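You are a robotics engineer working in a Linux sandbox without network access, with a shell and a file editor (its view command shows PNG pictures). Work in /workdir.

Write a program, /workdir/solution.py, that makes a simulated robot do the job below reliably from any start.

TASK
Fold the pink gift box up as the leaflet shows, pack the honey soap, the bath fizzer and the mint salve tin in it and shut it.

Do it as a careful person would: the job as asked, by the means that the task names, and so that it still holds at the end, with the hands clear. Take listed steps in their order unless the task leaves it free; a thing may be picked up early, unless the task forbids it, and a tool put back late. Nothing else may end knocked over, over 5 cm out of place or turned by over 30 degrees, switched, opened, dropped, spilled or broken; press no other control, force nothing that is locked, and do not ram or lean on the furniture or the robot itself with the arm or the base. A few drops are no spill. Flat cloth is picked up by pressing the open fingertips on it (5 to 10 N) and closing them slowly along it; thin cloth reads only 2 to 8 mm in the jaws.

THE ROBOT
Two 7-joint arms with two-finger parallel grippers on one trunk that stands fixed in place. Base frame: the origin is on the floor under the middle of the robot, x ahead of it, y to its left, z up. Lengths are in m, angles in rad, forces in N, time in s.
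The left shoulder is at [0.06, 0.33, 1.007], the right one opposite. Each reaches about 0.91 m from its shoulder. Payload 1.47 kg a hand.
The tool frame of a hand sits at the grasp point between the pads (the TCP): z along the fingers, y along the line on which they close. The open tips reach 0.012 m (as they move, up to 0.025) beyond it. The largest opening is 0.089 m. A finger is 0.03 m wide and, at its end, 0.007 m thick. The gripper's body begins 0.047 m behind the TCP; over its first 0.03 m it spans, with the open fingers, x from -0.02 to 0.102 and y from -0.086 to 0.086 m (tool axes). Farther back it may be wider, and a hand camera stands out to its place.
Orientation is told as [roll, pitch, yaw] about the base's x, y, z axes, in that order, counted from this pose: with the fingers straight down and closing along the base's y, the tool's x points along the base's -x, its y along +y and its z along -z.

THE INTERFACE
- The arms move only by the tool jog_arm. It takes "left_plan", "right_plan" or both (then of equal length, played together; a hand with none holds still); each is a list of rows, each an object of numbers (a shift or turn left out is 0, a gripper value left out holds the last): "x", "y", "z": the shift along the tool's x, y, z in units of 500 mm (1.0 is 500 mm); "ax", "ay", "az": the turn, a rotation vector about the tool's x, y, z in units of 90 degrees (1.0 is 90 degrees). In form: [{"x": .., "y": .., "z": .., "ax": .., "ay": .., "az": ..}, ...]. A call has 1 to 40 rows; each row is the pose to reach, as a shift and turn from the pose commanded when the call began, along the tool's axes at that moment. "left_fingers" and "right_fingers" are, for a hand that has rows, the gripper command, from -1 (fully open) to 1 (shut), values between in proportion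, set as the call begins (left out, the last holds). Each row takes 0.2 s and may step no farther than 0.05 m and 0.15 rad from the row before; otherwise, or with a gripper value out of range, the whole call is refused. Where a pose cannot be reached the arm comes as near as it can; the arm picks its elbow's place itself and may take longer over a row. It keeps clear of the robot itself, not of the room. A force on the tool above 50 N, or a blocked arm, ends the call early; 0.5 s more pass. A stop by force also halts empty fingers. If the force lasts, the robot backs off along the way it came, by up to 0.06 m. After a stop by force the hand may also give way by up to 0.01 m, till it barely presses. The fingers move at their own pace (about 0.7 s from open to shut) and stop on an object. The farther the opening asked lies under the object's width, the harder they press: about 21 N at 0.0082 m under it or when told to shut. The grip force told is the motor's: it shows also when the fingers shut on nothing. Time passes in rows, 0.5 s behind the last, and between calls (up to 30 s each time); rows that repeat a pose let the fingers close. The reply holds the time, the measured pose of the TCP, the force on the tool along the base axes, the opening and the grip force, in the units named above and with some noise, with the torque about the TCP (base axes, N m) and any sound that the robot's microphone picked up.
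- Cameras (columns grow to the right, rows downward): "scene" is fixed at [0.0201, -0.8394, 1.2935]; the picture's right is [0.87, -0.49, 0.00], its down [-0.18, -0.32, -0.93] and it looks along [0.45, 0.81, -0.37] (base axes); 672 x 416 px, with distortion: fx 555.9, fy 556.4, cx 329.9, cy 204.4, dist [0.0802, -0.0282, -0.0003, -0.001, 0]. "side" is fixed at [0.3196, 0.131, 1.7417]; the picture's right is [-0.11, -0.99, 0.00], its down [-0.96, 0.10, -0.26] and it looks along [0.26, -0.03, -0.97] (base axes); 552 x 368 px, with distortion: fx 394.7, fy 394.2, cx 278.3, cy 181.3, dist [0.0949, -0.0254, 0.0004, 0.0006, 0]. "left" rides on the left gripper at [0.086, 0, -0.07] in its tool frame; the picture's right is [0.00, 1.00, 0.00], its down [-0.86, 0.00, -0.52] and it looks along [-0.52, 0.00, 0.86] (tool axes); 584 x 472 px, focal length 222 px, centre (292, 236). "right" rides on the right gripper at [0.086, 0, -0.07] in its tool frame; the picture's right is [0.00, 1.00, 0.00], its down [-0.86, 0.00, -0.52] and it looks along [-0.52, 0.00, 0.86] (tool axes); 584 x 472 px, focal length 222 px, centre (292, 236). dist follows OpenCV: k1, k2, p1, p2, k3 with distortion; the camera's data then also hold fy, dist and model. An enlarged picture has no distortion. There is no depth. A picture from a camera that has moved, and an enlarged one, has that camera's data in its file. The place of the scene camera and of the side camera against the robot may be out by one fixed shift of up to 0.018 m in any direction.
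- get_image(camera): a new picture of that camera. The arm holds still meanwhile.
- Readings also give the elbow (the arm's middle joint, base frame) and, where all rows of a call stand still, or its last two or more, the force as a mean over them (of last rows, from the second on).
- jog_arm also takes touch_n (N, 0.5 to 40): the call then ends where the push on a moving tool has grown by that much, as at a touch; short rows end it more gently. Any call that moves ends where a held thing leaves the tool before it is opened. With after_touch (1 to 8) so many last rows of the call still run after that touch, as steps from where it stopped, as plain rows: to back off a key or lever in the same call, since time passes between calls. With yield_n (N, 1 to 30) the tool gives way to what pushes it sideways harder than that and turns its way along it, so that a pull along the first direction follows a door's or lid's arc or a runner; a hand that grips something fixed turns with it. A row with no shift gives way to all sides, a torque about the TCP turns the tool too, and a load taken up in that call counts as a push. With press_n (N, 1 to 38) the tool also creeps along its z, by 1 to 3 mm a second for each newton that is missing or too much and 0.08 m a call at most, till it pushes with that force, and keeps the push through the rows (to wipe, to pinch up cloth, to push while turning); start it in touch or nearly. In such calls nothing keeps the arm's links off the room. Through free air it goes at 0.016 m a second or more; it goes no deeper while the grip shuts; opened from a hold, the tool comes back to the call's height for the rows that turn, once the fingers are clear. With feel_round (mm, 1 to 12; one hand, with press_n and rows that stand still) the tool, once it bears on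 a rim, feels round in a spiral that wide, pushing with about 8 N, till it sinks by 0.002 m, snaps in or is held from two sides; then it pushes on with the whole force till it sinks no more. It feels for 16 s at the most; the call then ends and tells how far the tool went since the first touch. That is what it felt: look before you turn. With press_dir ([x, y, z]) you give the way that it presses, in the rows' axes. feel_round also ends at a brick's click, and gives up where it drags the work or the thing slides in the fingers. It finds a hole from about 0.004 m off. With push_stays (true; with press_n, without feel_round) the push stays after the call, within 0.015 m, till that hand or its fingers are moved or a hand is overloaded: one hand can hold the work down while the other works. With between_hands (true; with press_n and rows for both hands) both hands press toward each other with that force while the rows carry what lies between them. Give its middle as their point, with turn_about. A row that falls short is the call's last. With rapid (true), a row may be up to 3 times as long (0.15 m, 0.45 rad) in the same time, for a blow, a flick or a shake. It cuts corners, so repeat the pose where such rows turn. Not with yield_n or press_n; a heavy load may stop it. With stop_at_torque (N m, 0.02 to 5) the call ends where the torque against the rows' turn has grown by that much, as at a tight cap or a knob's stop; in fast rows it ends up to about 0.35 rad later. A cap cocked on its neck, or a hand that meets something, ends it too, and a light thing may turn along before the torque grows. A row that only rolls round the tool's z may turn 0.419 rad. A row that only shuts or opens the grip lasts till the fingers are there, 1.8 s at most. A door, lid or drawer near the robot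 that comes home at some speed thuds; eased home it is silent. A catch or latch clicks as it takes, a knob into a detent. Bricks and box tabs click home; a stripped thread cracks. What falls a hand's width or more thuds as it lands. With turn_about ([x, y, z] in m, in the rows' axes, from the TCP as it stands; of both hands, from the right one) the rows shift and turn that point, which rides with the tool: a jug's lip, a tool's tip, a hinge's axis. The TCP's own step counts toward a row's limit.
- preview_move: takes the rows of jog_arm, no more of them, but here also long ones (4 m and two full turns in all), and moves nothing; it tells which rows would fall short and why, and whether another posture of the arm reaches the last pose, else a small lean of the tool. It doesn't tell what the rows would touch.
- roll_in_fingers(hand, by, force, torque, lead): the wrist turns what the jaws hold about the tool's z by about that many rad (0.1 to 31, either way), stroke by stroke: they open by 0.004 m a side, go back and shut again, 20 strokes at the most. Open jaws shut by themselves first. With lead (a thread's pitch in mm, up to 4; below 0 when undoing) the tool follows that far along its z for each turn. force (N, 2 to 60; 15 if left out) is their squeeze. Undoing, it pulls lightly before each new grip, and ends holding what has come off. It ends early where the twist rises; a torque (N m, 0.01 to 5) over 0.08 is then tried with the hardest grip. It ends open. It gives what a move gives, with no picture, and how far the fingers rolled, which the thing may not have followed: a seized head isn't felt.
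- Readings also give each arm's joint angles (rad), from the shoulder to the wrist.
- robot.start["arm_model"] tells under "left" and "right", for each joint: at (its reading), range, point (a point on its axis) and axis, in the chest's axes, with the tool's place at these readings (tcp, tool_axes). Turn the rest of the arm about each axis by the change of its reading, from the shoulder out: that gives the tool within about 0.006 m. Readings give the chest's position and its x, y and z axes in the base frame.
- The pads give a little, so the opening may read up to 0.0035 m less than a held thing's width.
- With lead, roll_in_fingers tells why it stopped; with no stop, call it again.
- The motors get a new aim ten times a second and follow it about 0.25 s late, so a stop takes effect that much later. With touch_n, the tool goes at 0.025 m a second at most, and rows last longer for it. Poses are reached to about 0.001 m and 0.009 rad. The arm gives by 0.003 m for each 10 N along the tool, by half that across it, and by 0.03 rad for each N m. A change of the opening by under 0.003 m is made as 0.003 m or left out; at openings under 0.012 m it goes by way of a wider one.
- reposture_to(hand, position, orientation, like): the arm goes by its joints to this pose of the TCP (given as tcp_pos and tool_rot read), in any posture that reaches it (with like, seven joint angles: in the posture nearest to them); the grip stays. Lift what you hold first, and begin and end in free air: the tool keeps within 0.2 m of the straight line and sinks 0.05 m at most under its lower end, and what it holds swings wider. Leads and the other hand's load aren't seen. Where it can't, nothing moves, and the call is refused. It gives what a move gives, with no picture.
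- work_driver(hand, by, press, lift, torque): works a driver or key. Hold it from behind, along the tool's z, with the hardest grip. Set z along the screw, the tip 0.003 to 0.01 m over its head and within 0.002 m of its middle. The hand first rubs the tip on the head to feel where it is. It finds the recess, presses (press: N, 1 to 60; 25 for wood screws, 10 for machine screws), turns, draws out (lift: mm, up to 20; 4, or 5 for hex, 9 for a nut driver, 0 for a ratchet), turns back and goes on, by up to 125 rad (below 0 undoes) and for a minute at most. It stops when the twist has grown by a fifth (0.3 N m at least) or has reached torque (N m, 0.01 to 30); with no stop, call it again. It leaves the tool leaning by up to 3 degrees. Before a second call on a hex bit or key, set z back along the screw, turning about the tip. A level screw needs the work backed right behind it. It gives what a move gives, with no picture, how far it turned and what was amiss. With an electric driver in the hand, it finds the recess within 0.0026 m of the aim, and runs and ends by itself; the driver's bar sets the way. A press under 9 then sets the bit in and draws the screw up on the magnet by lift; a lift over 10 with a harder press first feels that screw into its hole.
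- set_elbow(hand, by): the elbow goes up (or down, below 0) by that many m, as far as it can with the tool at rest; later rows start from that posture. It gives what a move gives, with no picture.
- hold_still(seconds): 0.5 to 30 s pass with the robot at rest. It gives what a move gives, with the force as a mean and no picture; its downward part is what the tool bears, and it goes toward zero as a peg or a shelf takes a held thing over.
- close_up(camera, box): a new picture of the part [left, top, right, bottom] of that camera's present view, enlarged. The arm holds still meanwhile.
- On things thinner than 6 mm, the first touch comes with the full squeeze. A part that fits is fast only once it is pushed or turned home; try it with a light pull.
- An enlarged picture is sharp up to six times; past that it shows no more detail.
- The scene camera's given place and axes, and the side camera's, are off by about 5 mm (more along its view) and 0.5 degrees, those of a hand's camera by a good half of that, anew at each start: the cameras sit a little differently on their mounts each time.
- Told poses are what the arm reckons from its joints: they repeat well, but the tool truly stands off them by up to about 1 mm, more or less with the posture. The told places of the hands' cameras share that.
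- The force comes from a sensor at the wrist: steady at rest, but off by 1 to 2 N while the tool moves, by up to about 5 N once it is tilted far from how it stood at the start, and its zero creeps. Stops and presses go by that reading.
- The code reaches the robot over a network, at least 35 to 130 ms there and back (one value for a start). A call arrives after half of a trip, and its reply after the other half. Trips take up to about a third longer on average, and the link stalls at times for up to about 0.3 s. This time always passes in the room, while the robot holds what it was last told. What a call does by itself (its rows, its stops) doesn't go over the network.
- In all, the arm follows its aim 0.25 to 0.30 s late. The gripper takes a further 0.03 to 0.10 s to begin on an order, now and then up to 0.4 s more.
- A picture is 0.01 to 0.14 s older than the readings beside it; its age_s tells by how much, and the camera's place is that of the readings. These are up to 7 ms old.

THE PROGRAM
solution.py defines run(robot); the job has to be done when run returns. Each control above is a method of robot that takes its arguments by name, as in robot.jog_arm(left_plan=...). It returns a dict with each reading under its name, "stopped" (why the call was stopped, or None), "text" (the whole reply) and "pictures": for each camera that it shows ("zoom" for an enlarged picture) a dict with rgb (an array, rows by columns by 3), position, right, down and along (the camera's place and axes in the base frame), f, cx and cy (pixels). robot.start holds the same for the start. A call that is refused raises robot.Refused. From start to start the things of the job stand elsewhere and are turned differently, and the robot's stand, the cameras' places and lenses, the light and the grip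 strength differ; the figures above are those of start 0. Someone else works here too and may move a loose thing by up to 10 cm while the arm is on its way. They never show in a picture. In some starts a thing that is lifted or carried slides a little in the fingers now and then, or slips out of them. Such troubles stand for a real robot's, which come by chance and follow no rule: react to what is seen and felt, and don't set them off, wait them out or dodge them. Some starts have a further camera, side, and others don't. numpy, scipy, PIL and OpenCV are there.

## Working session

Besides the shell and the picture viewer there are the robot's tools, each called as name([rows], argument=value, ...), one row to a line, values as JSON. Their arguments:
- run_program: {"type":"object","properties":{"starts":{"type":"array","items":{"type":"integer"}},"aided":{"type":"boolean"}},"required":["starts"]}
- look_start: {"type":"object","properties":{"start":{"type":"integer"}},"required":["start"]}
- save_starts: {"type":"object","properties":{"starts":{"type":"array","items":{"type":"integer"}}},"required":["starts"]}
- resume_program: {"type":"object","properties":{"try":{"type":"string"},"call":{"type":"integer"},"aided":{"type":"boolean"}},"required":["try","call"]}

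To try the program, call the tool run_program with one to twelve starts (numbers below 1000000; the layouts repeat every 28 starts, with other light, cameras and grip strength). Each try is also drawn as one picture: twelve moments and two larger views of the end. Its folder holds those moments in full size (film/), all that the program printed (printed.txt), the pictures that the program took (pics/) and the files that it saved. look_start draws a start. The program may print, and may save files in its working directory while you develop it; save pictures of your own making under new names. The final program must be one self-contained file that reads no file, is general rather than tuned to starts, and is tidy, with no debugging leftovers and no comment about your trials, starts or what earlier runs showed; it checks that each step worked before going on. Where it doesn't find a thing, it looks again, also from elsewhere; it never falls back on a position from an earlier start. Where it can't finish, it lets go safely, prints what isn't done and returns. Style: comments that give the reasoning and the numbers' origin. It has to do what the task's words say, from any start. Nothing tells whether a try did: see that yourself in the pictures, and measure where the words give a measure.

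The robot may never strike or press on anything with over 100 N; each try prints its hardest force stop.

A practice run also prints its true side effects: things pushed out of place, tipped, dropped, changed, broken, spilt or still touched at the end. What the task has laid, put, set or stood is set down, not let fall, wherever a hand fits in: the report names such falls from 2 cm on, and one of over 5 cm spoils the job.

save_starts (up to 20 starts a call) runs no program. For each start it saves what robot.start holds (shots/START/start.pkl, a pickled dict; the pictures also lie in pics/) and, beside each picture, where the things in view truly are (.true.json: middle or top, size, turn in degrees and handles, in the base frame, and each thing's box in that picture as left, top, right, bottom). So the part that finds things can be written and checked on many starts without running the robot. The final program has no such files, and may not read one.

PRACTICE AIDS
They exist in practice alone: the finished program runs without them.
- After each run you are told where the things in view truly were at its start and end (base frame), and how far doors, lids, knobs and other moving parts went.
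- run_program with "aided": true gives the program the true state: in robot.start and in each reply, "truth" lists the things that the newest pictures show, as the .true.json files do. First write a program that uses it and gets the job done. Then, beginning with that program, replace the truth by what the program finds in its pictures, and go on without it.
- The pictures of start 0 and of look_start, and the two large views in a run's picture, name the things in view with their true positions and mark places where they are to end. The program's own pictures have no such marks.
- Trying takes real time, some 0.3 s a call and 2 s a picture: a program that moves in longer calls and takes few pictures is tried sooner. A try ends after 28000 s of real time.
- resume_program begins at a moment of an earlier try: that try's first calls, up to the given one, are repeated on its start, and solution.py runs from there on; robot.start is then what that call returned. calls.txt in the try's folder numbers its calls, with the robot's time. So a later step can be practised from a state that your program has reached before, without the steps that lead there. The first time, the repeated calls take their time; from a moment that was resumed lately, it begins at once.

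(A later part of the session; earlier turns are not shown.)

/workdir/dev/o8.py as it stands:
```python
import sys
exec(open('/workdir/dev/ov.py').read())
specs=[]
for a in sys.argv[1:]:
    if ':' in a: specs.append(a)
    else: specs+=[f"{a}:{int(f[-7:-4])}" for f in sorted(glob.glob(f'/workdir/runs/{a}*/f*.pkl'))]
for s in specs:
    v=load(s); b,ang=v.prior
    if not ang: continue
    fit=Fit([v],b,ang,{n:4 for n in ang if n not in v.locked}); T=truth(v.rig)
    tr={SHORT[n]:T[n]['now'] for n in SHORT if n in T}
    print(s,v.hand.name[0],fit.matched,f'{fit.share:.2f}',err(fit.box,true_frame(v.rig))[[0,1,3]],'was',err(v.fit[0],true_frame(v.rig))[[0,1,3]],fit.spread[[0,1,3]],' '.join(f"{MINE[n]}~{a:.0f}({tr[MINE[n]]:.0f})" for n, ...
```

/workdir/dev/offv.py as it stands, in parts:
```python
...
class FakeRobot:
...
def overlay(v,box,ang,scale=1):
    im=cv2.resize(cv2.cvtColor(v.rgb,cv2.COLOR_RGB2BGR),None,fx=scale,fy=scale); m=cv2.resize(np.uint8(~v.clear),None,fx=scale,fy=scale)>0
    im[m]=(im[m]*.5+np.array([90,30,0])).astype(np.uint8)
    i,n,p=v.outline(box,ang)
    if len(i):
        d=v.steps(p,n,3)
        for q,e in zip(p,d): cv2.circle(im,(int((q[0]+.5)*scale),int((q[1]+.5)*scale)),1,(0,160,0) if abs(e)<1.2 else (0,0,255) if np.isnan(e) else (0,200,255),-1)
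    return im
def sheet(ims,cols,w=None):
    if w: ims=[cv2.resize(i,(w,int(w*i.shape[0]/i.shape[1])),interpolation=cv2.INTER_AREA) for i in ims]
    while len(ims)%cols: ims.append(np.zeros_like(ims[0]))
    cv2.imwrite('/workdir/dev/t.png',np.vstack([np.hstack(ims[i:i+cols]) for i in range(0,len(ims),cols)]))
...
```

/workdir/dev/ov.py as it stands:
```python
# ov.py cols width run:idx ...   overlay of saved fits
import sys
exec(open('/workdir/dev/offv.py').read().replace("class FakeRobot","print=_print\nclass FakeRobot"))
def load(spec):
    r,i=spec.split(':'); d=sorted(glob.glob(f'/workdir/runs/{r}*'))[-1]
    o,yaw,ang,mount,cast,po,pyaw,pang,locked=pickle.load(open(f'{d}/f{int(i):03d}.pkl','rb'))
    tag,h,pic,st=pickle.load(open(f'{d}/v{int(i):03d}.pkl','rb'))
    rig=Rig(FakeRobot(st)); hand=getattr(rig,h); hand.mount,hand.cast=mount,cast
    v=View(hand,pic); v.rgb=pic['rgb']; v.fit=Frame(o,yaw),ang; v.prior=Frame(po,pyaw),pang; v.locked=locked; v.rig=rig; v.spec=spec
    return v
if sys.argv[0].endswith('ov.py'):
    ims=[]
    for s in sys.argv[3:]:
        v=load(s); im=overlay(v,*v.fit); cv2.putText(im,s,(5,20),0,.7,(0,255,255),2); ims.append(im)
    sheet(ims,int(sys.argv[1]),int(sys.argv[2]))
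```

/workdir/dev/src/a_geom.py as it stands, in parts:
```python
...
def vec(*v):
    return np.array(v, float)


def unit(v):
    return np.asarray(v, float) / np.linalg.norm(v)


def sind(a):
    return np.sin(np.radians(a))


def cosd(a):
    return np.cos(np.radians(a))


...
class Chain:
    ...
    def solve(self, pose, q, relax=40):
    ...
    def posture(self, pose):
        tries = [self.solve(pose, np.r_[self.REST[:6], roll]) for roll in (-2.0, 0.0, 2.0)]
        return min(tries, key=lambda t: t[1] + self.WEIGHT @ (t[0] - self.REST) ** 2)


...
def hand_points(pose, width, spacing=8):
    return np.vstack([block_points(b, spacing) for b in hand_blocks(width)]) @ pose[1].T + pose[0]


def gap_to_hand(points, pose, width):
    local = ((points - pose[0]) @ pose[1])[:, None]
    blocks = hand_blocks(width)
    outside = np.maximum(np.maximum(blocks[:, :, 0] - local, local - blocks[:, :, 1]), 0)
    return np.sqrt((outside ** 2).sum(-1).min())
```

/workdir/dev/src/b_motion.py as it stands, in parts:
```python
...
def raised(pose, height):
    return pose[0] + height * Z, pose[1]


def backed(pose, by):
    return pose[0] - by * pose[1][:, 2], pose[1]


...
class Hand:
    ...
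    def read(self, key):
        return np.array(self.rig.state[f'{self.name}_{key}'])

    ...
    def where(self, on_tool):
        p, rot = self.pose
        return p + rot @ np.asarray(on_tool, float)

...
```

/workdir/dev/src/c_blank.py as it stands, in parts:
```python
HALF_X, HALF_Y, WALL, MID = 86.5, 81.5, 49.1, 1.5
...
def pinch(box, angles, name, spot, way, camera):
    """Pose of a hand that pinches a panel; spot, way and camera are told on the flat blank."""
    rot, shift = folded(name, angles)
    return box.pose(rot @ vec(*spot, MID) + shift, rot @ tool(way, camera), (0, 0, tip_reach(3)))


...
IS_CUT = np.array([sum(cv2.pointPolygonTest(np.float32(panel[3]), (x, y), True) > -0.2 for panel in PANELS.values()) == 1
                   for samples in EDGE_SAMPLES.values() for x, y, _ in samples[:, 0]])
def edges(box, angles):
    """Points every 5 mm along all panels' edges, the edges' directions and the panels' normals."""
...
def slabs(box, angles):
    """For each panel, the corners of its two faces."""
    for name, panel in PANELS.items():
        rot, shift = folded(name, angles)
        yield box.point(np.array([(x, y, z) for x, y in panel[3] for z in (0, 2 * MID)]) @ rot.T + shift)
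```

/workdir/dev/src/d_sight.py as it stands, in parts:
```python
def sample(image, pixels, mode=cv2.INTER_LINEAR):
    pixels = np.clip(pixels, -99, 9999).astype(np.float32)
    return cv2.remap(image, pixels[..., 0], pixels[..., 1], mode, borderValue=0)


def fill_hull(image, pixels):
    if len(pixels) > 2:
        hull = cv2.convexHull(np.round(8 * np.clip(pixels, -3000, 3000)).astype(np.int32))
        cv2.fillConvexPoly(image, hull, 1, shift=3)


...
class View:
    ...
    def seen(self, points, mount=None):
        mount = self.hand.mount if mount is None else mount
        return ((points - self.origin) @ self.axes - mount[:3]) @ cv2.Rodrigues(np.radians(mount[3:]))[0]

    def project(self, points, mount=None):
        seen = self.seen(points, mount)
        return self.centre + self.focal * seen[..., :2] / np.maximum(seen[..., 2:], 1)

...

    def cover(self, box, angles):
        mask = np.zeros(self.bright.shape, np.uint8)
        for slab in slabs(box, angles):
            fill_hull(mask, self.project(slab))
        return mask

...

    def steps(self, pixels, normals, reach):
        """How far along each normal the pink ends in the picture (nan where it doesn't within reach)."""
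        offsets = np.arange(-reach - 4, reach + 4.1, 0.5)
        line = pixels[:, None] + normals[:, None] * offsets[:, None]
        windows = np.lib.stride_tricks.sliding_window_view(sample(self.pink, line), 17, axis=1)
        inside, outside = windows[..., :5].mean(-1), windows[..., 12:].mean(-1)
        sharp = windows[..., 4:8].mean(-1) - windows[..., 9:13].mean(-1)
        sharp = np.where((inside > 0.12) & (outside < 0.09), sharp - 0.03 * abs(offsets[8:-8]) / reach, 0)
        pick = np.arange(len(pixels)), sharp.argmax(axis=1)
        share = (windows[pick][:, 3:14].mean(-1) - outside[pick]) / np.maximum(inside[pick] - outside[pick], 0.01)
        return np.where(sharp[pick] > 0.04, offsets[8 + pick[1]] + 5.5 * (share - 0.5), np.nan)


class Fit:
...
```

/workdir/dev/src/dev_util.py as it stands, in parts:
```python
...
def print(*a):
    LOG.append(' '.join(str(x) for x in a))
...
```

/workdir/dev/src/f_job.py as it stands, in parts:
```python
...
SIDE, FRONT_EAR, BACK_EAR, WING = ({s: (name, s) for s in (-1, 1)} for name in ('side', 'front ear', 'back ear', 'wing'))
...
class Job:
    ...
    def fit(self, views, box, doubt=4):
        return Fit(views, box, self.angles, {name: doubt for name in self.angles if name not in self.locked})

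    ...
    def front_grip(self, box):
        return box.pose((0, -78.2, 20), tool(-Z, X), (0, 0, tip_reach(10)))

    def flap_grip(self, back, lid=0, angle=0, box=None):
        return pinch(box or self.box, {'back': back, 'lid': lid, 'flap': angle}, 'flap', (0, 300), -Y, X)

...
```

resume_program(try="046_start8", call=282, aided=true)

```text
start 8: the program ran to its end; ended at 873 s after 131 calls; force stops 1, the hardest at 56 N; side effects: gift box front is still touched; gift box lid is still touched; gift box flap is still touched; picture: runs/047_start8/film.png
truly, at the start (base frame, m): pink gift box middle [0.537, 0.123, 0.741], turned 12.0 degrees; honey soap middle [0.546, -0.166, 0.75], turned -160.0 degrees; pink gift box inside top [0.537, 0.124, 0.743], turned 12.0 degrees; bath fizzer middle [0.775, -0.144, 0.75], turned -23.0 degrees; mint salve tin middle [0.762, -0.037, 0.749], turned -95.0 degrees; pink gift box left side middle [0.428, 0.1, 0.741], turned to 0.0 degrees (shut 90.0, open 0.0); pink gift box left back ear middle [0.407, 0.203, 0.741], turned to 0.0 degrees (shut 90.0, open 0.0); pink gift box left front ear middle [0.45, -0.005, 0.741], turned to -0.0 degrees (shut 90.0, open 0.0); pink gift box back wall middle [0.515, 0.227, 0.741], turned to -0.0 degrees (shut 90.0, open 0.0); pink gift box left lid wing middle [0.395, 0.308, 0.741], turned to 0.0 degrees (shut 90.0, open 0.0); pink gift box inner wall middle [0.57, -0.036, 0.741], turned to 0.0 degrees (shut 90.0, open 0.0); pink gift box wall top middle [0.564, -0.009, 0.741], turned to -0.0 degrees (shut 90.0, open 0.0); pink gift box front wall middle [0.559, 0.019, 0.741], turned to -0.0 degrees (shut 90.0, open 0.0); pink gift box lid middle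 [0.495, 0.325, 0.741], turned to 0.0 degrees (shut 90.0, open 0.0); pink gift box right side middle [0.646, 0.145, 0.741], turned to 0.0 degrees (shut 90.0, open 0.0); pink gift box right back ear middle [0.624, 0.249, 0.741], turned to 0.0 degrees (shut 90.0, open 0.0)
truly, at the end (base frame, m): pink gift box middle [0.526, 0.093, 0.742], turned -1.0 degrees; honey soap middle [0.489, 0.088, 0.753], turned -90.0 degrees; pink gift box inside top [0.526, 0.095, 0.743], turned -1.0 degrees; bath fizzer middle [0.56, 0.068, 0.753], turned 35.0 degrees; mint salve tin middle [0.561, 0.124, 0.753], turned -36.0 degrees; pink gift box wall top middle [0.525, 0.015, 0.791], turned to 88.4 degrees (shut 90.0, open 0.0); pink gift box front wall middle [0.525, 0.011, 0.766], turned to 89.4 degrees (shut 90.0, open 0.0); pink gift box inner wall middle [0.525, 0.019, 0.767], turned to 90.8 degrees (shut 90.0, open 0.0); pink gift box lid middle [0.528, 0.212, 0.817], turned to 98.8 degrees (shut 90.0, open 0.0); pink gift box lid flap middle [0.527, 0.181, 0.897], turned to 68.7 degrees (shut 90.0, open 0.0); pink gift box left front ear middle [0.467, 0.016, 0.766], turned to 89.6 degrees (shut 90.0, open 0.0); pink gift box right front ear middle [0.582, 0.014, 0.766], turned to 89.6 degrees (shut 90.0, open 0.0); pink gift box left lid wing middle [0.445, 0.194, 0.818], turned to 88.5 degrees (shut 90.0, open 0.0); pink gift box right lid wing middle [0.616, 0.193, 0.818], turned to 71.7 degrees (shut 90.0, open 0.0); pink gift box left back ear middle [0.468, 0.174, 0.766], turned to 86.4 degrees (shut 90.0, open 0.0); pink gift box right back ear middle [0.587, 0.172, 0.766], turned to 87.3 degrees (shut 90.0, open 0.0)
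truly, parts that move: pink gift box left side turns from 90 (shut) to 0 (open) degrees: 0 at the start, 0 to 90 on the way, 89.2 at the end; pink gift box left back ear turns from 90 (shut) to 0 (open) degrees: 0 at the start, -10.9 to 145.7 on the way, 86.4 at the end; pink gift box left front ear turns from 90 (shut) to 0 (open) degrees: -0 at the start, -0 to 92.2 on the way, 89.6 at the end; pink gift box back wall turns from 90 (shut) to 0 (open) degrees: -0 at the start, -1.8 to 39.2 on the way, 10.4 at the end; pink gift box left lid wing turns from 90 (shut) to 0 (open) degrees: 0 at the start, -0.1 to 148.5 on the way, 88.5 at the end; pink gift box inner wall turns from 90 (shut) to 0 (open) degrees: 0 at the start, 0 to 109.5 on the way, 90.8 at the end; pink gift box wall top turns from 90 (shut) to 0 (open) degrees: -0 at the start, -0 to 97.6 on the way, 88.4 at the end; pink gift box front wall turns from 90 (shut) to 0 (open) degrees: -0 at the start, -0 to 90.6 on the way, 89.4 at the end
TROUBLE shut_lid the left hand was stopped (stopped in row 18 (left hand): the force on the tool passed its limit at 56 N (the readings are from after the stop); the commanded pose is now the measured
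```

```bash
cd /workdir; cut -c1-260 runs/047_start8/log.txt
```

```text
== back_wall 282 586.9
286 see1 r 108 0.71 err -5.2,0.8,-0.7 
288 pinch r -1,-78,45 F-0,-1,-0 w9.6 RS=89 LS=89 RFE=90 LFE=90 RBE=88 LBE=87 FW=90 WT=89 IW=92 box=520,110,742,-1,0 
289 carried r -1,-78,46 F-0,-0,0 w9.6  box=521,101,742,0,0 
290 tipped r -0,-90,45 F-0,-0,-0 w9.6 BW=-2 box=522,97,762,0,14 
296 pinch l -0,313,95 F1,0,2 w2.9  
298 raised l -0,12,281 F0,1,-1 w2.9 FW=90 LID=9 FL=-2 box=522,97,764,0,16 
301 free l -0,210,332 F1,-0,0 w23.9 FW=90 BW=39 FL=-0 box=522,97,762,0,15 
302 level r -0,-78,46 F-0,-0,0 w9.6 BW=37 box=522,100,742,0,0 
== lid_parts 302 635.4
305 see3 l 197 0.80 err 0.7,-2.2,0.1 
307 pinch l -123,228,109 F1,-0,2 w2.9 LID=-1 box=521,100,742,0,0 
309 twisted l -62,207,136 F2,-2,1 w3.1 LID=1 LW=119 
313 pinch l -102,186,142 F0,1,-0 w3.1 LID=-0 LW=68 box=522,100,742,0,0 
316 twisted l -35,222,96 F1,-1,1 w3.1 LW=148 box=521,101,742,1,0 
320 free l -83,166,218 F1,0,-1 w23.9 LW=88 box=522,100,742,0,0 
323 see4 l 184 0.76 err 1.3,-5.7,-1.2 
325 pinch l 121,232,104 F1,0,2 w2.9 LID=-2 
327 twisted l 62,212,132 F-1,-1,1 w3.1 RW=119 box=524,100,742,-2,0 
331 pinch l 102,191,139 F1,0,-0 w3.1 LID=-1 RW=66 box=522,100,742,0,0 
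334 twisted l 34,228,92 F0,3,2 w3.9 LID=3 RW=121 box=522,99,742,0,0 
338 free l 82,173,215 F1,0,-0 w23.9 LID=-0 RW=72 box=522,100,742,0,0 
341 see5 l 206 0.64 err 1.4,-4.2,-1.7 BW~34(25)
343 pinch l 0,286,138 F1,4,4 w29.9 LID=1 box=522,97,742,0,0 
346 twisted l -0,246,85 F-0,1,-2 w29.9 LID=-0 FL=47 box=522,101,742,0,0 
350 free l 0,230,221 F0,0,-0 w24.4  
351 carried r -0,-78,45 F0,-0,-0 w9.6  
354 see6 r 106 0.74 err -0.3,0.7,-0.2 RW~88(72) FL~70(47)
== pack 354 776.1
358 see7 honey 548,-197 h45 l0 1.00 err 4,4,-1
361 grasp r 27,-298,30 F-0,-1,-1 w46.0 IW=91 box=522,100,741,0,0 
367 down r -36,-0,33 F-0,0,-0 w46.0 BW=18 stopped in row 6 (right hand):
373 see8 mint  761,-37 h30 l15 1.18 err -1,-0,0
376 grasp r 239,-138,31 F1,0,-0 w46.3  
382 down r 35,30,34 F0,-0,-0 w46.3  stopped in row 5 (right hand):
388 see9 bath  774,-143 h30 l15 1.16 err -1,1,0
391 grasp r 253,-244,30 F0,-0,-1 w48.9  
397 down r 35,-27,33 F-0,-1,-1 w48.9  stopped in row 6 (right hand):
== shut_lid 399 845.7
401 see10 r 139 0.72 err -4.1,-0.1,-0.5 BW~34(18) FL~70(47)
410 upright l 3,139,131 F3,6,6 w88.9 FW=90 BW=10 LID=52 FL=79 box=524,92,742,0,0 
STOP time: 872.9
left_tcp_pos: [0.523, 0.1823, 0.8498]
left_tool_rot: [0.571, -0.002, -3.14]
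left_contact_force: [1.1, 1.6, 3.7]
left_moment: [0.34, 0.25, -0.17]
left_width: 0.0892
left_grasp_force: 0.6
left_joint angles: [-0.075, 0.218, 0.194, 2.21, 0.764, 0.81, -0.45]
left_elbow: [0.1739, 0.328, 1.282] [-0.1  0.2  0.2  2.2  0.8  0.8 -0.5]
TROUBLE shut_lid the left hand was stopped (stopped in row 18 (left hand): the force on the tool passed its limit at 56 N (the readings are from after the stop); the commanded pose is now the measured one)
```

```bash
cd /workdir && cut -c1-150 runs/040_start8/printed.txt | head -24; echo; cut -c1-150 runs/041_start8/printed.txt | head -40; python3 dev/ov.py 3 500 047:1 047:3 047:4 047:5 047:6 047:10 && echo ok
```

```text
start l -0,208,328 F1,-0,1 w23.9 RS=90 LS=89 RFE=90 RBE=87 LBE=87 FW=90 WT=87 IW=93 BW=37 box=[520, 100, 742],0,0 
pinch l -122,225,113 F0,-0,1 w2.9  box=[519, 100, 742],0,0 
twisted gap 204 l -62,204,141 F1,-2,0 w3.1 LID=1 LW=119 box=[519, 101, 742],0,0 
again l -102,183,145 F0,1,-0 w3.1 LID=-0 LW=69 box=[520, 100, 742],0,0 
twisted gap 192 l -35,220,99 F1,-1,1 w3.1 BW=26 LW=149 box=[519, 101, 742],1,0 
free l -82,161,216 F0,0,-0 w23.9 LW=89 box=[519, 100, 742],0,0 
pinch l 120,224,113 F1,-0,2 w2.9  box=[520, 100, 742],0,0 
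twisted gap 203 l 61,203,140 F2,1,1 w3.1 RW=120 box=[519, 100, 742],0,0 
again l 101,181,145 F1,0,0 w3.1 RW=70 
twisted gap 193 l 34,219,99 F-0,0,0 w3.1 BW=24 RW=147 box=[521, 100, 742],-1,0 
free l 81,160,215 F0,0,-1 w23.9 RW=88 box=[519, 100, 742],0,0 
pinch l 0,273,151 F1,0,2 w3.1  
twisted gap 37 l 0,240,96 F-0,-2,-2 w2.9 BW=20 FL=121 box=[520, 101, 742],0,0 
free l -1,215,226 F1,0,-1 w23.9 FL=70 box=[519, 100, 742],0,0 
astride l -0,209,160 F0,1,2 w88.9  
ALARM stopped in row 1 (left hand): the held thing left the tool; the commanded pose is now the measured one
squeeze 108 g1 l -0,204,160 F1,2,4 w40.8 LID=4 FL=106 
squeeze 138 g2 l 0,201,160 F2,2,4 w24.7 FL=137 
squeeze 165 g3 l -0,201,157 F1,2,3 w9.6 FL=167 
free l -0,308,138 F0,0,2 w88.4 LID=-0 FL=100 
off r 0,-78,105 F-0,-0,-1 w29.6 IW=92 box=[519, 100, 741],0,0 
rim r -0,-78,25 F-1,-1,-0 w0.0  box=[520, 111, 741],0,0 
upright l -0,87,151 F0,1,2 w0.0 BW=85 LID=8 box=[520, 110, 742],0,0 
over 105 l 0,61,149 F1,0,2 w0.0 BW=90 LID=12 

off r 0,-78,114 F-0,-0,-0 w29.6 RS=90 LS=89 RFE=90 LBE=87 FW=89 WT=87 IW=92 FL=70 RW=88 LW=89 box=[519, 100, 741],0,0 
upright l -1,134,127 F1,1,1 w88.9 RBE=89 LBE=89 BW=83 LID=7 box=[519, 99, 742],0,0 
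ajar 70 l 0,98,118 F1,1,2 w88.9 LBE=90 BW=90 LID=18 box=[520, 98, 742],0,0 
ajar 50 l 0,73,95 F1,0,3 w88.9 LID=38 box=[520, 99, 741],0,0 
ajar 35 l 0,64,75 F1,0,3 w88.9 LID=53 
ajar 22 l 0,56,70 F0,1,2 w88.9 LID=66 box=[520, 98, 741],0,0 
push -80 r -0,-103,95 F-0,-3,-0 w0.0 FL=89 
push -72 r 0,-95,92 F-1,-4,-0 w0.0 FL=102 
push -63 r 1,-87,89 F-0,-4,-0 w0.0 BW=89 LID=69 FL=108 box=[520, 104, 741],0,0 
down 19 L[0.6 1.1 0.8] r 0,-87,81 F-1,-4,1 w0.0 LID=73 FL=105 box=[520, 106, 741],0,0 
down 16 L[1.4 1.6 0.8] r 0,-88,75 F-1,-3,1 w0.0 LID=75 FL=106 
down 13 L[1.1 1.2 3.2] r -0,-91,73 F-1,-4,-1 w0.0 BW=90 FL=102 box=[521, 106, 741],0,0 
down 10 L[1.5 0.9 2.3] r 0,-93,74 F-1,-3,-0 w0.0 LID=79 FL=96 box=[521, 105, 741],0,0 
home 6 l 1,43,63 F0,0,2 w88.9 BW=88 LID=86 FL=92 box=[521, 104, 741],0,0 
home 2 l 0,42,60 F1,-0,1 w88.9 LID=90 FL=89 box=[520, 103, 741],0,0 
press l 1,41,50 F-3,-2,13 w89.7 LID=95 FL=85 box=[521, 103, 741],0,0 
up l 1,43,52 F2,-1,4 w88.9  
up l -0,42,64 F1,-0,0 w88.9  box=[521, 104, 742],0,0 
up l 1,42,163 F1,-0,-0 w88.9  
later l 1,42,163 F1,-0,-0 w88.9  
later l 1,42,163 F0,-0,0 w88.9  
later l 1,42,163 F0,-0,-0 w88.9  
ok
```

View /workdir/dev/t.png

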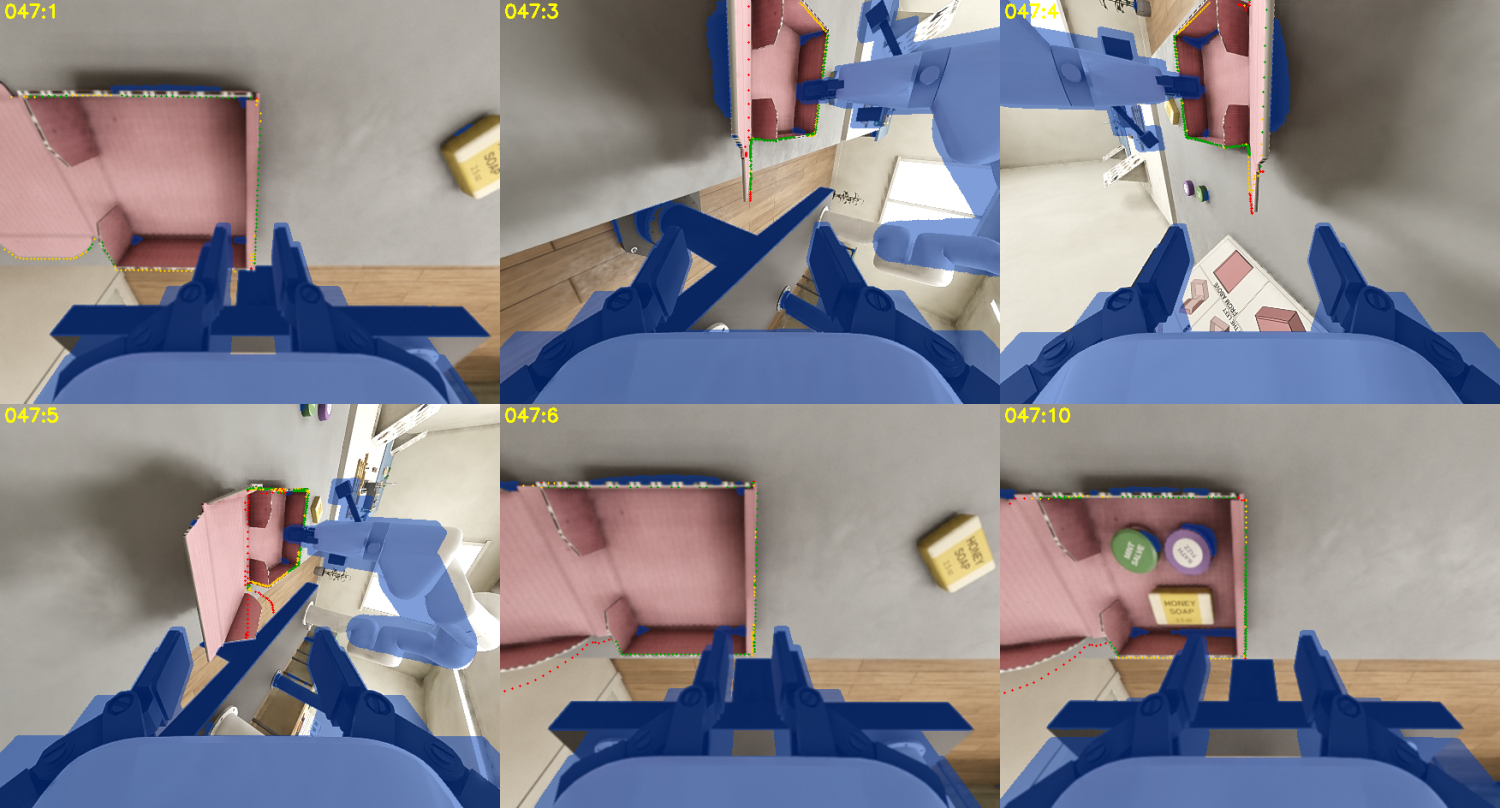

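```bash
cd /workdir
cp -r dev/src dev/bak/src_047 && python3 - <<'E'
p='dev/src/d_sight.py'; s=open(p).read()
a=s.index("    def cover(self, box, angles):"); b=s.index("    def steps(self, pixels")
s=s[:a]+'''    def drawing(self, box, angles):
        """The model's pink as this camera would see it, without the white cut edges, and which edge samples show."""
        points, ways, faces = edges(box, angles)
        pixels, shown = self.project(points), self.seen(points)[:, 2] > 30
        pink, white = np.zeros(self.bright.shape, np.uint8), IS_CUT.copy()
        for slab in slabs(box, angles):
            fill_hull(pink, self.project(slab))
            normal = unit(slab[1] - slab[0])
            up = int(normal @ (self.eye - slab[0]) > MID)
            face = np.zeros_like(pink)
            fill_hull(face, self.project(slab[up::2]))
            behind = sample(face, pixels[None], cv2.INTER_NEAREST)[0] * (points - slab[up]) @ normal * (1 - 2 * up) if 0 else \\
                sample(face, pixels[None], cv2.INTER_NEAREST)[0] * ((points - slab[up]) @ normal) * (1 - 2 * up)
            shown &= behind < 4
            white &= behind < 1
        corners = [points + 2.8 * a * ways + MID * b * faces for a in (-1, 1) for b in (-1, 1)]
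        strips = np.zeros_like(pink)
        for strip in self.project(np.stack(corners, axis=1)[white & shown]):
            fill_hull(strips, strip)
        return pink > strips, shown

    def outline(self, box, angles):
        """Edge samples of the model at which its pink ends in this picture: indices, outward normals, pixels."""
        points, ways, faces = edges(box, angles)
        pink, shown = self.drawing(box, angles)
        along = self.project(points + ways) - self.project(points)
        across = along[:, ::-1] * (1, -1) / np.maximum(np.linalg.norm(along, axis=1), 1e-6)[:, None]
        thick = abs(np.sum((self.project(points + MID * faces) - self.project(points)) * across, axis=1))
        front = np.sign(np.sum(faces * (self.eye - points), axis=1))[:, None]
        to_front = np.sum((self.project(points + MID * faces * front) - self.project(points)) * across, axis=1)
        found = []
        for normals, offset in ((across, np.where(IS_CUT, to_front, thick)), (-across, np.where(IS_CUT, -to_front, thick))):
            for offset, allowed in ((offset, shown), (-offset, shown & IS_CUT & (offset > 1.5))):
                pixels = self.project(points) + normals * offset[:, None]
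                line = pixels[:, None] + normals[:, None] * vec(-4, -2, 2, 3.5)[:, None]
                keep = allowed & (sample(np.uint8(pink), line, cv2.INTER_NEAREST) == (1, 1, 0, 0)).all(axis=1)
                keep &= sample(np.uint8(self.clear), line, cv2.INTER_NEAREST).all(axis=1)
                found.append((np.flatnonzero(keep), normals[keep], pixels[keep]))
        return [np.concatenate(part) for part in zip(*found)]

'''+s[b:]
s=s.replace('''sample(face, pixels[None], cv2.INTER_NEAREST)[0] * (points - slab[up]) @ normal * (1 - 2 * up) if 0 else \\
                ''','')
open(p,'w').write(s)
E
time python3 dev/o8.py 043 046 047
```

```text
043:20 l 141 0.92 [ 0.8 -0.6  0.6] was [ 1.1 -0.6  0.6] [0.9 1.2 0.4] 
043:21 l 182 0.97 [ 0.6 -1.3  0.4] was [ 0.9 -1.3  0.5] [0.8 1.1 0.3] 
043:22 l 112 0.90 [-0.  -1.5  0.1] was [ 0.  -1.5  0.2] [0.6 1.1 0.4] 
043:23 l 156 0.93 [-0.1 -1.7  0.2] was [-0.  -1.9  0.2] [0.9 1.  0.3] RBE~-10(-12)
043:24 r 118 0.82 [ 1.2  0.6 -0.3] was [ 0.9  0.6 -0.1] [1.  1.4 0.5] LS~90(87)
043:25 r 159 0.72 [ 0.3 -0.1 -0. ] was [0.3 0.1 0.1] [0.8 0.8 0.4] LS~90(87) RS~90(88)
043:26 r 134 0.83 [ 0.3  0.7 -0.2] was [ 0.5  0.5 -0.4] [1.2 0.8 0.5] LS~90(88)
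043:27 r 140 0.85 [-0.7  0.1 -0. ] was [-1.4  0.   0.1] [0.7 1.3 0.4] LS~91(88) WT~26(13) IW~8(19)
046:1 r 144 0.87 [-0.5 -0.1 -0. ] was [-0.2 -0.5 -0.4] [0.7 1.3 0.4] LS~91(88) WT~26(13) IW~8(19)
046:2 r 146 0.85 [-0.6  0.8 -0.2] was [3.5 0.2 0.6] [0.5 0.8 0.4] 
046:3 l 137 0.94 [ 0.7 -1.1  0.3] was [ 3.9 -1.1  1. ] [0.9 1.4 0.4] 
046:4 l 177 0.84 [0.8 0.7 0.7] was [0.3 1.  0.6] [0.8 1.3 0.3] 
046:5 r 125 0.84 [-0.6  0.5 -0.3] was [-1.9  0.7 -0.4] [0.5 0.6 0.4] 
047:1 r 125 0.83 [-0.5  0.7 -0.2] was [-5.2  0.8 -0.7] [0.5 0.6 0.3] 
047:3 l 176 0.78 [ 1.  -3.3  0.6] was [ 0.7 -2.2  0.1] [1.3 3.  0.7] 
047:4 l 159 0.72 [ 1.5 -5.9 -0.8] was [ 1.3 -5.7 -1.2] [1.3 3.1 0.6] 
047:5 l 170 0.57 [ 0.1 -2.1 -2. ] was [ 1.4 -4.2 -1.7] [1.7 3.9 0.6] BW~34(25)
047:6 r 119 0.75 [-0.5  0.8 -0.2] was [-0.3  0.7 -0.2] [0.5 0.7 0.5] RW~88(72) FL~70(47)
047:10 r 146 0.80 [-0.4 -0.1 -0.2] was [-4.1 -0.1 -0.5] [0.6 0.7 0.5] BW~34(18) FL~70(47)
real	0m2.507s
user	0m2.551s
sys	0m0.068s
```

```bash
cd /workdir && cat > dev/ov2.py <<'E'
import sys
exec(open('/workdir/dev/ov.py').read())
ims=[]
for s in sys.argv[3:]:
    v=load(s); b,ang=v.prior; fit=Fit([v],b,ang,{n:4 for n in ang if n not in v.locked})
    im=overlay(v,fit.box,fit.angles,2); cv2.putText(im,s,(5,30),0,1,(0,255,255),2); ims.append(im[:720])
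sheet(ims,int(sys.argv[1]),int(sys.argv[2]))
E
python3 dev/ov2.py 2 800 043:25 046:2 047:1 043:26 && echo ok
```

```text
ok
```

View /workdir/dev/t.png

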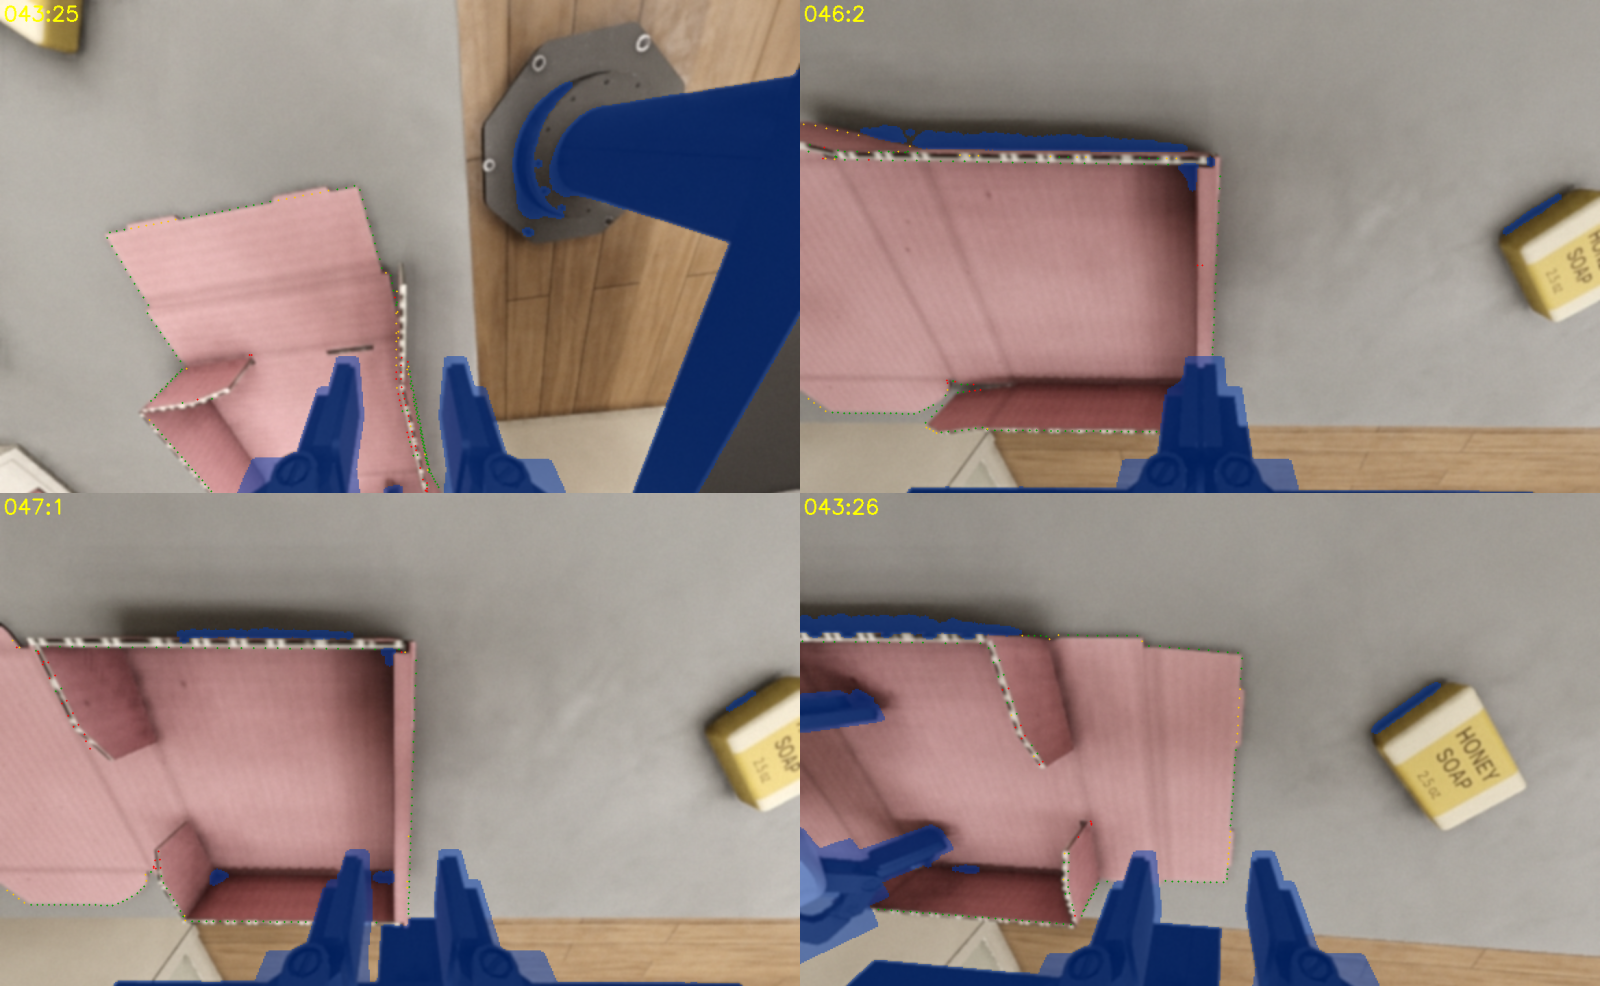

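```bash
cd /workdir && cat > dev/o10.py <<'E'
import sys
exec(open('/workdir/dev/ov.py').read())
v=load('047:3'); J=Job(FakeRobot(v.rig.state)); J.box=J.station; L=J.left; ch=L.chain
print('range',ch.low,ch.high)
def run(tag,poses):
    q=ch.posture(poses[len(poses)//2])[0]
    for p in poses[len(poses)//2::-1]: q=ch.solve(p,q,relax=5)[0]
    Q=[];M=[];G=[];D=[]
    for p in poses:
        q,m=ch.solve(p,q,relax=3); Q.append(q); M.append(m); G.append(gap_to_hand(hand_points(p,3,15),J.front_grip(J.box),10))
        x,y,z=(ch.points[0]-p[0])@p[1]+247*Z; D.append(np.hypot(np.hypot(x,y)-76,z))
    Q=np.array(Q); print(tag,f'miss {max(M):.0f} gap {min(G):.0f} reach {min(D):.0f}-{max(D):.0f} margin',np.minimum(Q-ch.low,ch.high-Q).min(0))
def wing(side,b,a,s): return pinch(J.box,{'back':b,WING[side]:a},WING[side],(side*114.5,240),-Y*cosd(s)-side*X*sind(s),-side*X)
for b in (42,37,31,25,19):
    for side in (-1,1):
        run(f'b{b} s{side} one',[raised(backed(wing(side,b,0,8),60),80),backed(wing(side,b,0,8),60)]+[wing(side,b,a,18) for a in range(0,121,10)])
        run(f'b{b} s{side} two',[backed(wing(side,b,69,68),70)]+[wing(side,b,a,68) for a in range(70,151,10)])
    run(f'b{b} flap',[raised(backed(J.flap_grip(b),70),60),backed(J.flap_grip(b),70)]+[J.flap_grip(b,0,a) for a in range(2,123,10)])
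E
python3 dev/o10.py
```

```text
range [-3.1 -2.  -3.1 -0.1 -3.1 -1.7 -3.1] [3.1 2.1 3.1 3.2 3.1 3.1 3.1]
b42 s-1 one miss 0 gap 194 reach 224-382 margin [2.6 1.7 2.9 0.4 1.9 1.7 1.5]
b42 s-1 two miss 0 gap 97 reach 250-580 margin [2.7 1.3 2.9 0.4 2.4 1.1 0.8]
b42 s1 one miss 0 gap 194 reach 421-608 margin [2.7 1.1 3.  1.1 2.3 1.4 0.3]
b42 s1 two miss 219 gap 97 reach 253-641 margin [2.8 1.1 2.7 0.7 0.3 1.2 0. ]
b42 flap miss 0 gap 0 reach 411-493 margin [2.4 1.5 3.  1.  2.1 1.4 2.1]
b37 s-1 one miss 0 gap 206 reach 234-386 margin [2.5 1.8 2.9 0.4 1.9 1.6 1.6]
b37 s-1 two miss 0 gap 122 reach 236-577 margin [2.8 1.3 2.9 0.4 2.6 1.1 0.9]
b37 s1 one miss 0 gap 206 reach 424-614 margin [2.6 1.  3.  1.1 2.2 1.3 0.4]
b37 s1 two miss 99 gap 122 reach 254-632 margin [1.5 1.2 1.6 0.6 0.5 1.3 0. ]
b37 flap miss 0 gap 0 reach 405-499 margin [2.5 1.5 3.  1.  2.1 1.4 2.1]
b31 s-1 one miss 0 gap 220 reach 250-393 margin [2.4 1.9 3.  0.5 1.9 1.5 1.7]
b31 s-1 two miss 0 gap 146 reach 223-576 margin [2.9 1.3 3.  0.3 2.7 1.2 1. ]
b31 s1 one miss 0 gap 220 reach 430-623 margin [2.6 0.9 2.9 1.  2.1 1.3 0.4]
b31 s1 two miss 0 gap 146 reach 256-623 margin [1.5 1.2 1.6 0.6 0.4 1.4 0. ]
b31 flap miss 0 gap 0 reach 399-509 margin [2.4 1.5 3.  0.9 2.1 1.4 2.1]
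b25 s-1 one miss 0 gap 232 reach 269-403 margin [2.3 1.8 3.  0.6 1.9 1.5 1.7]
b25 s-1 two miss 0 gap 171 reach 214-576 margin [3.  1.2 3.  0.3 2.9 1.2 1.1]
b25 s1 one miss 0 gap 232 reach 439-635 margin [2.5 0.8 2.9 0.8 2.1 1.2 0.5]
b25 s1 two miss 0 gap 171 reach 260-617 margin [2.9 1.3 3.  0.4 2.7 0.7 1.3]
b25 flap miss 0 gap 19 reach 393-521 margin [2.3 1.4 3.  0.9 2.2 1.3 2.1]
b19 s-1 one miss 0 gap 242 reach 289-416 margin [2.3 1.6 3.  0.6 1.9 1.4 1.6]
b19 s-1 two miss 0 gap 193 reach 208-577 margin [3.  1.2 3.  0.3 2.9 1.2 1.2]
b19 s1 one miss 0 gap 242 reach 451-647 margin [2.5 0.6 2.8 0.5 2.  1.1 0.4]
b19 s1 two miss 0 gap 193 reach 265-612 margin [2.  1.3 1.8 0.5 2.  0.8 1.4]
b19 flap miss 0 gap 41 reach 388-538 margin [2.3 1.2 3.  0.9 2.2 1.3 2. ]
```

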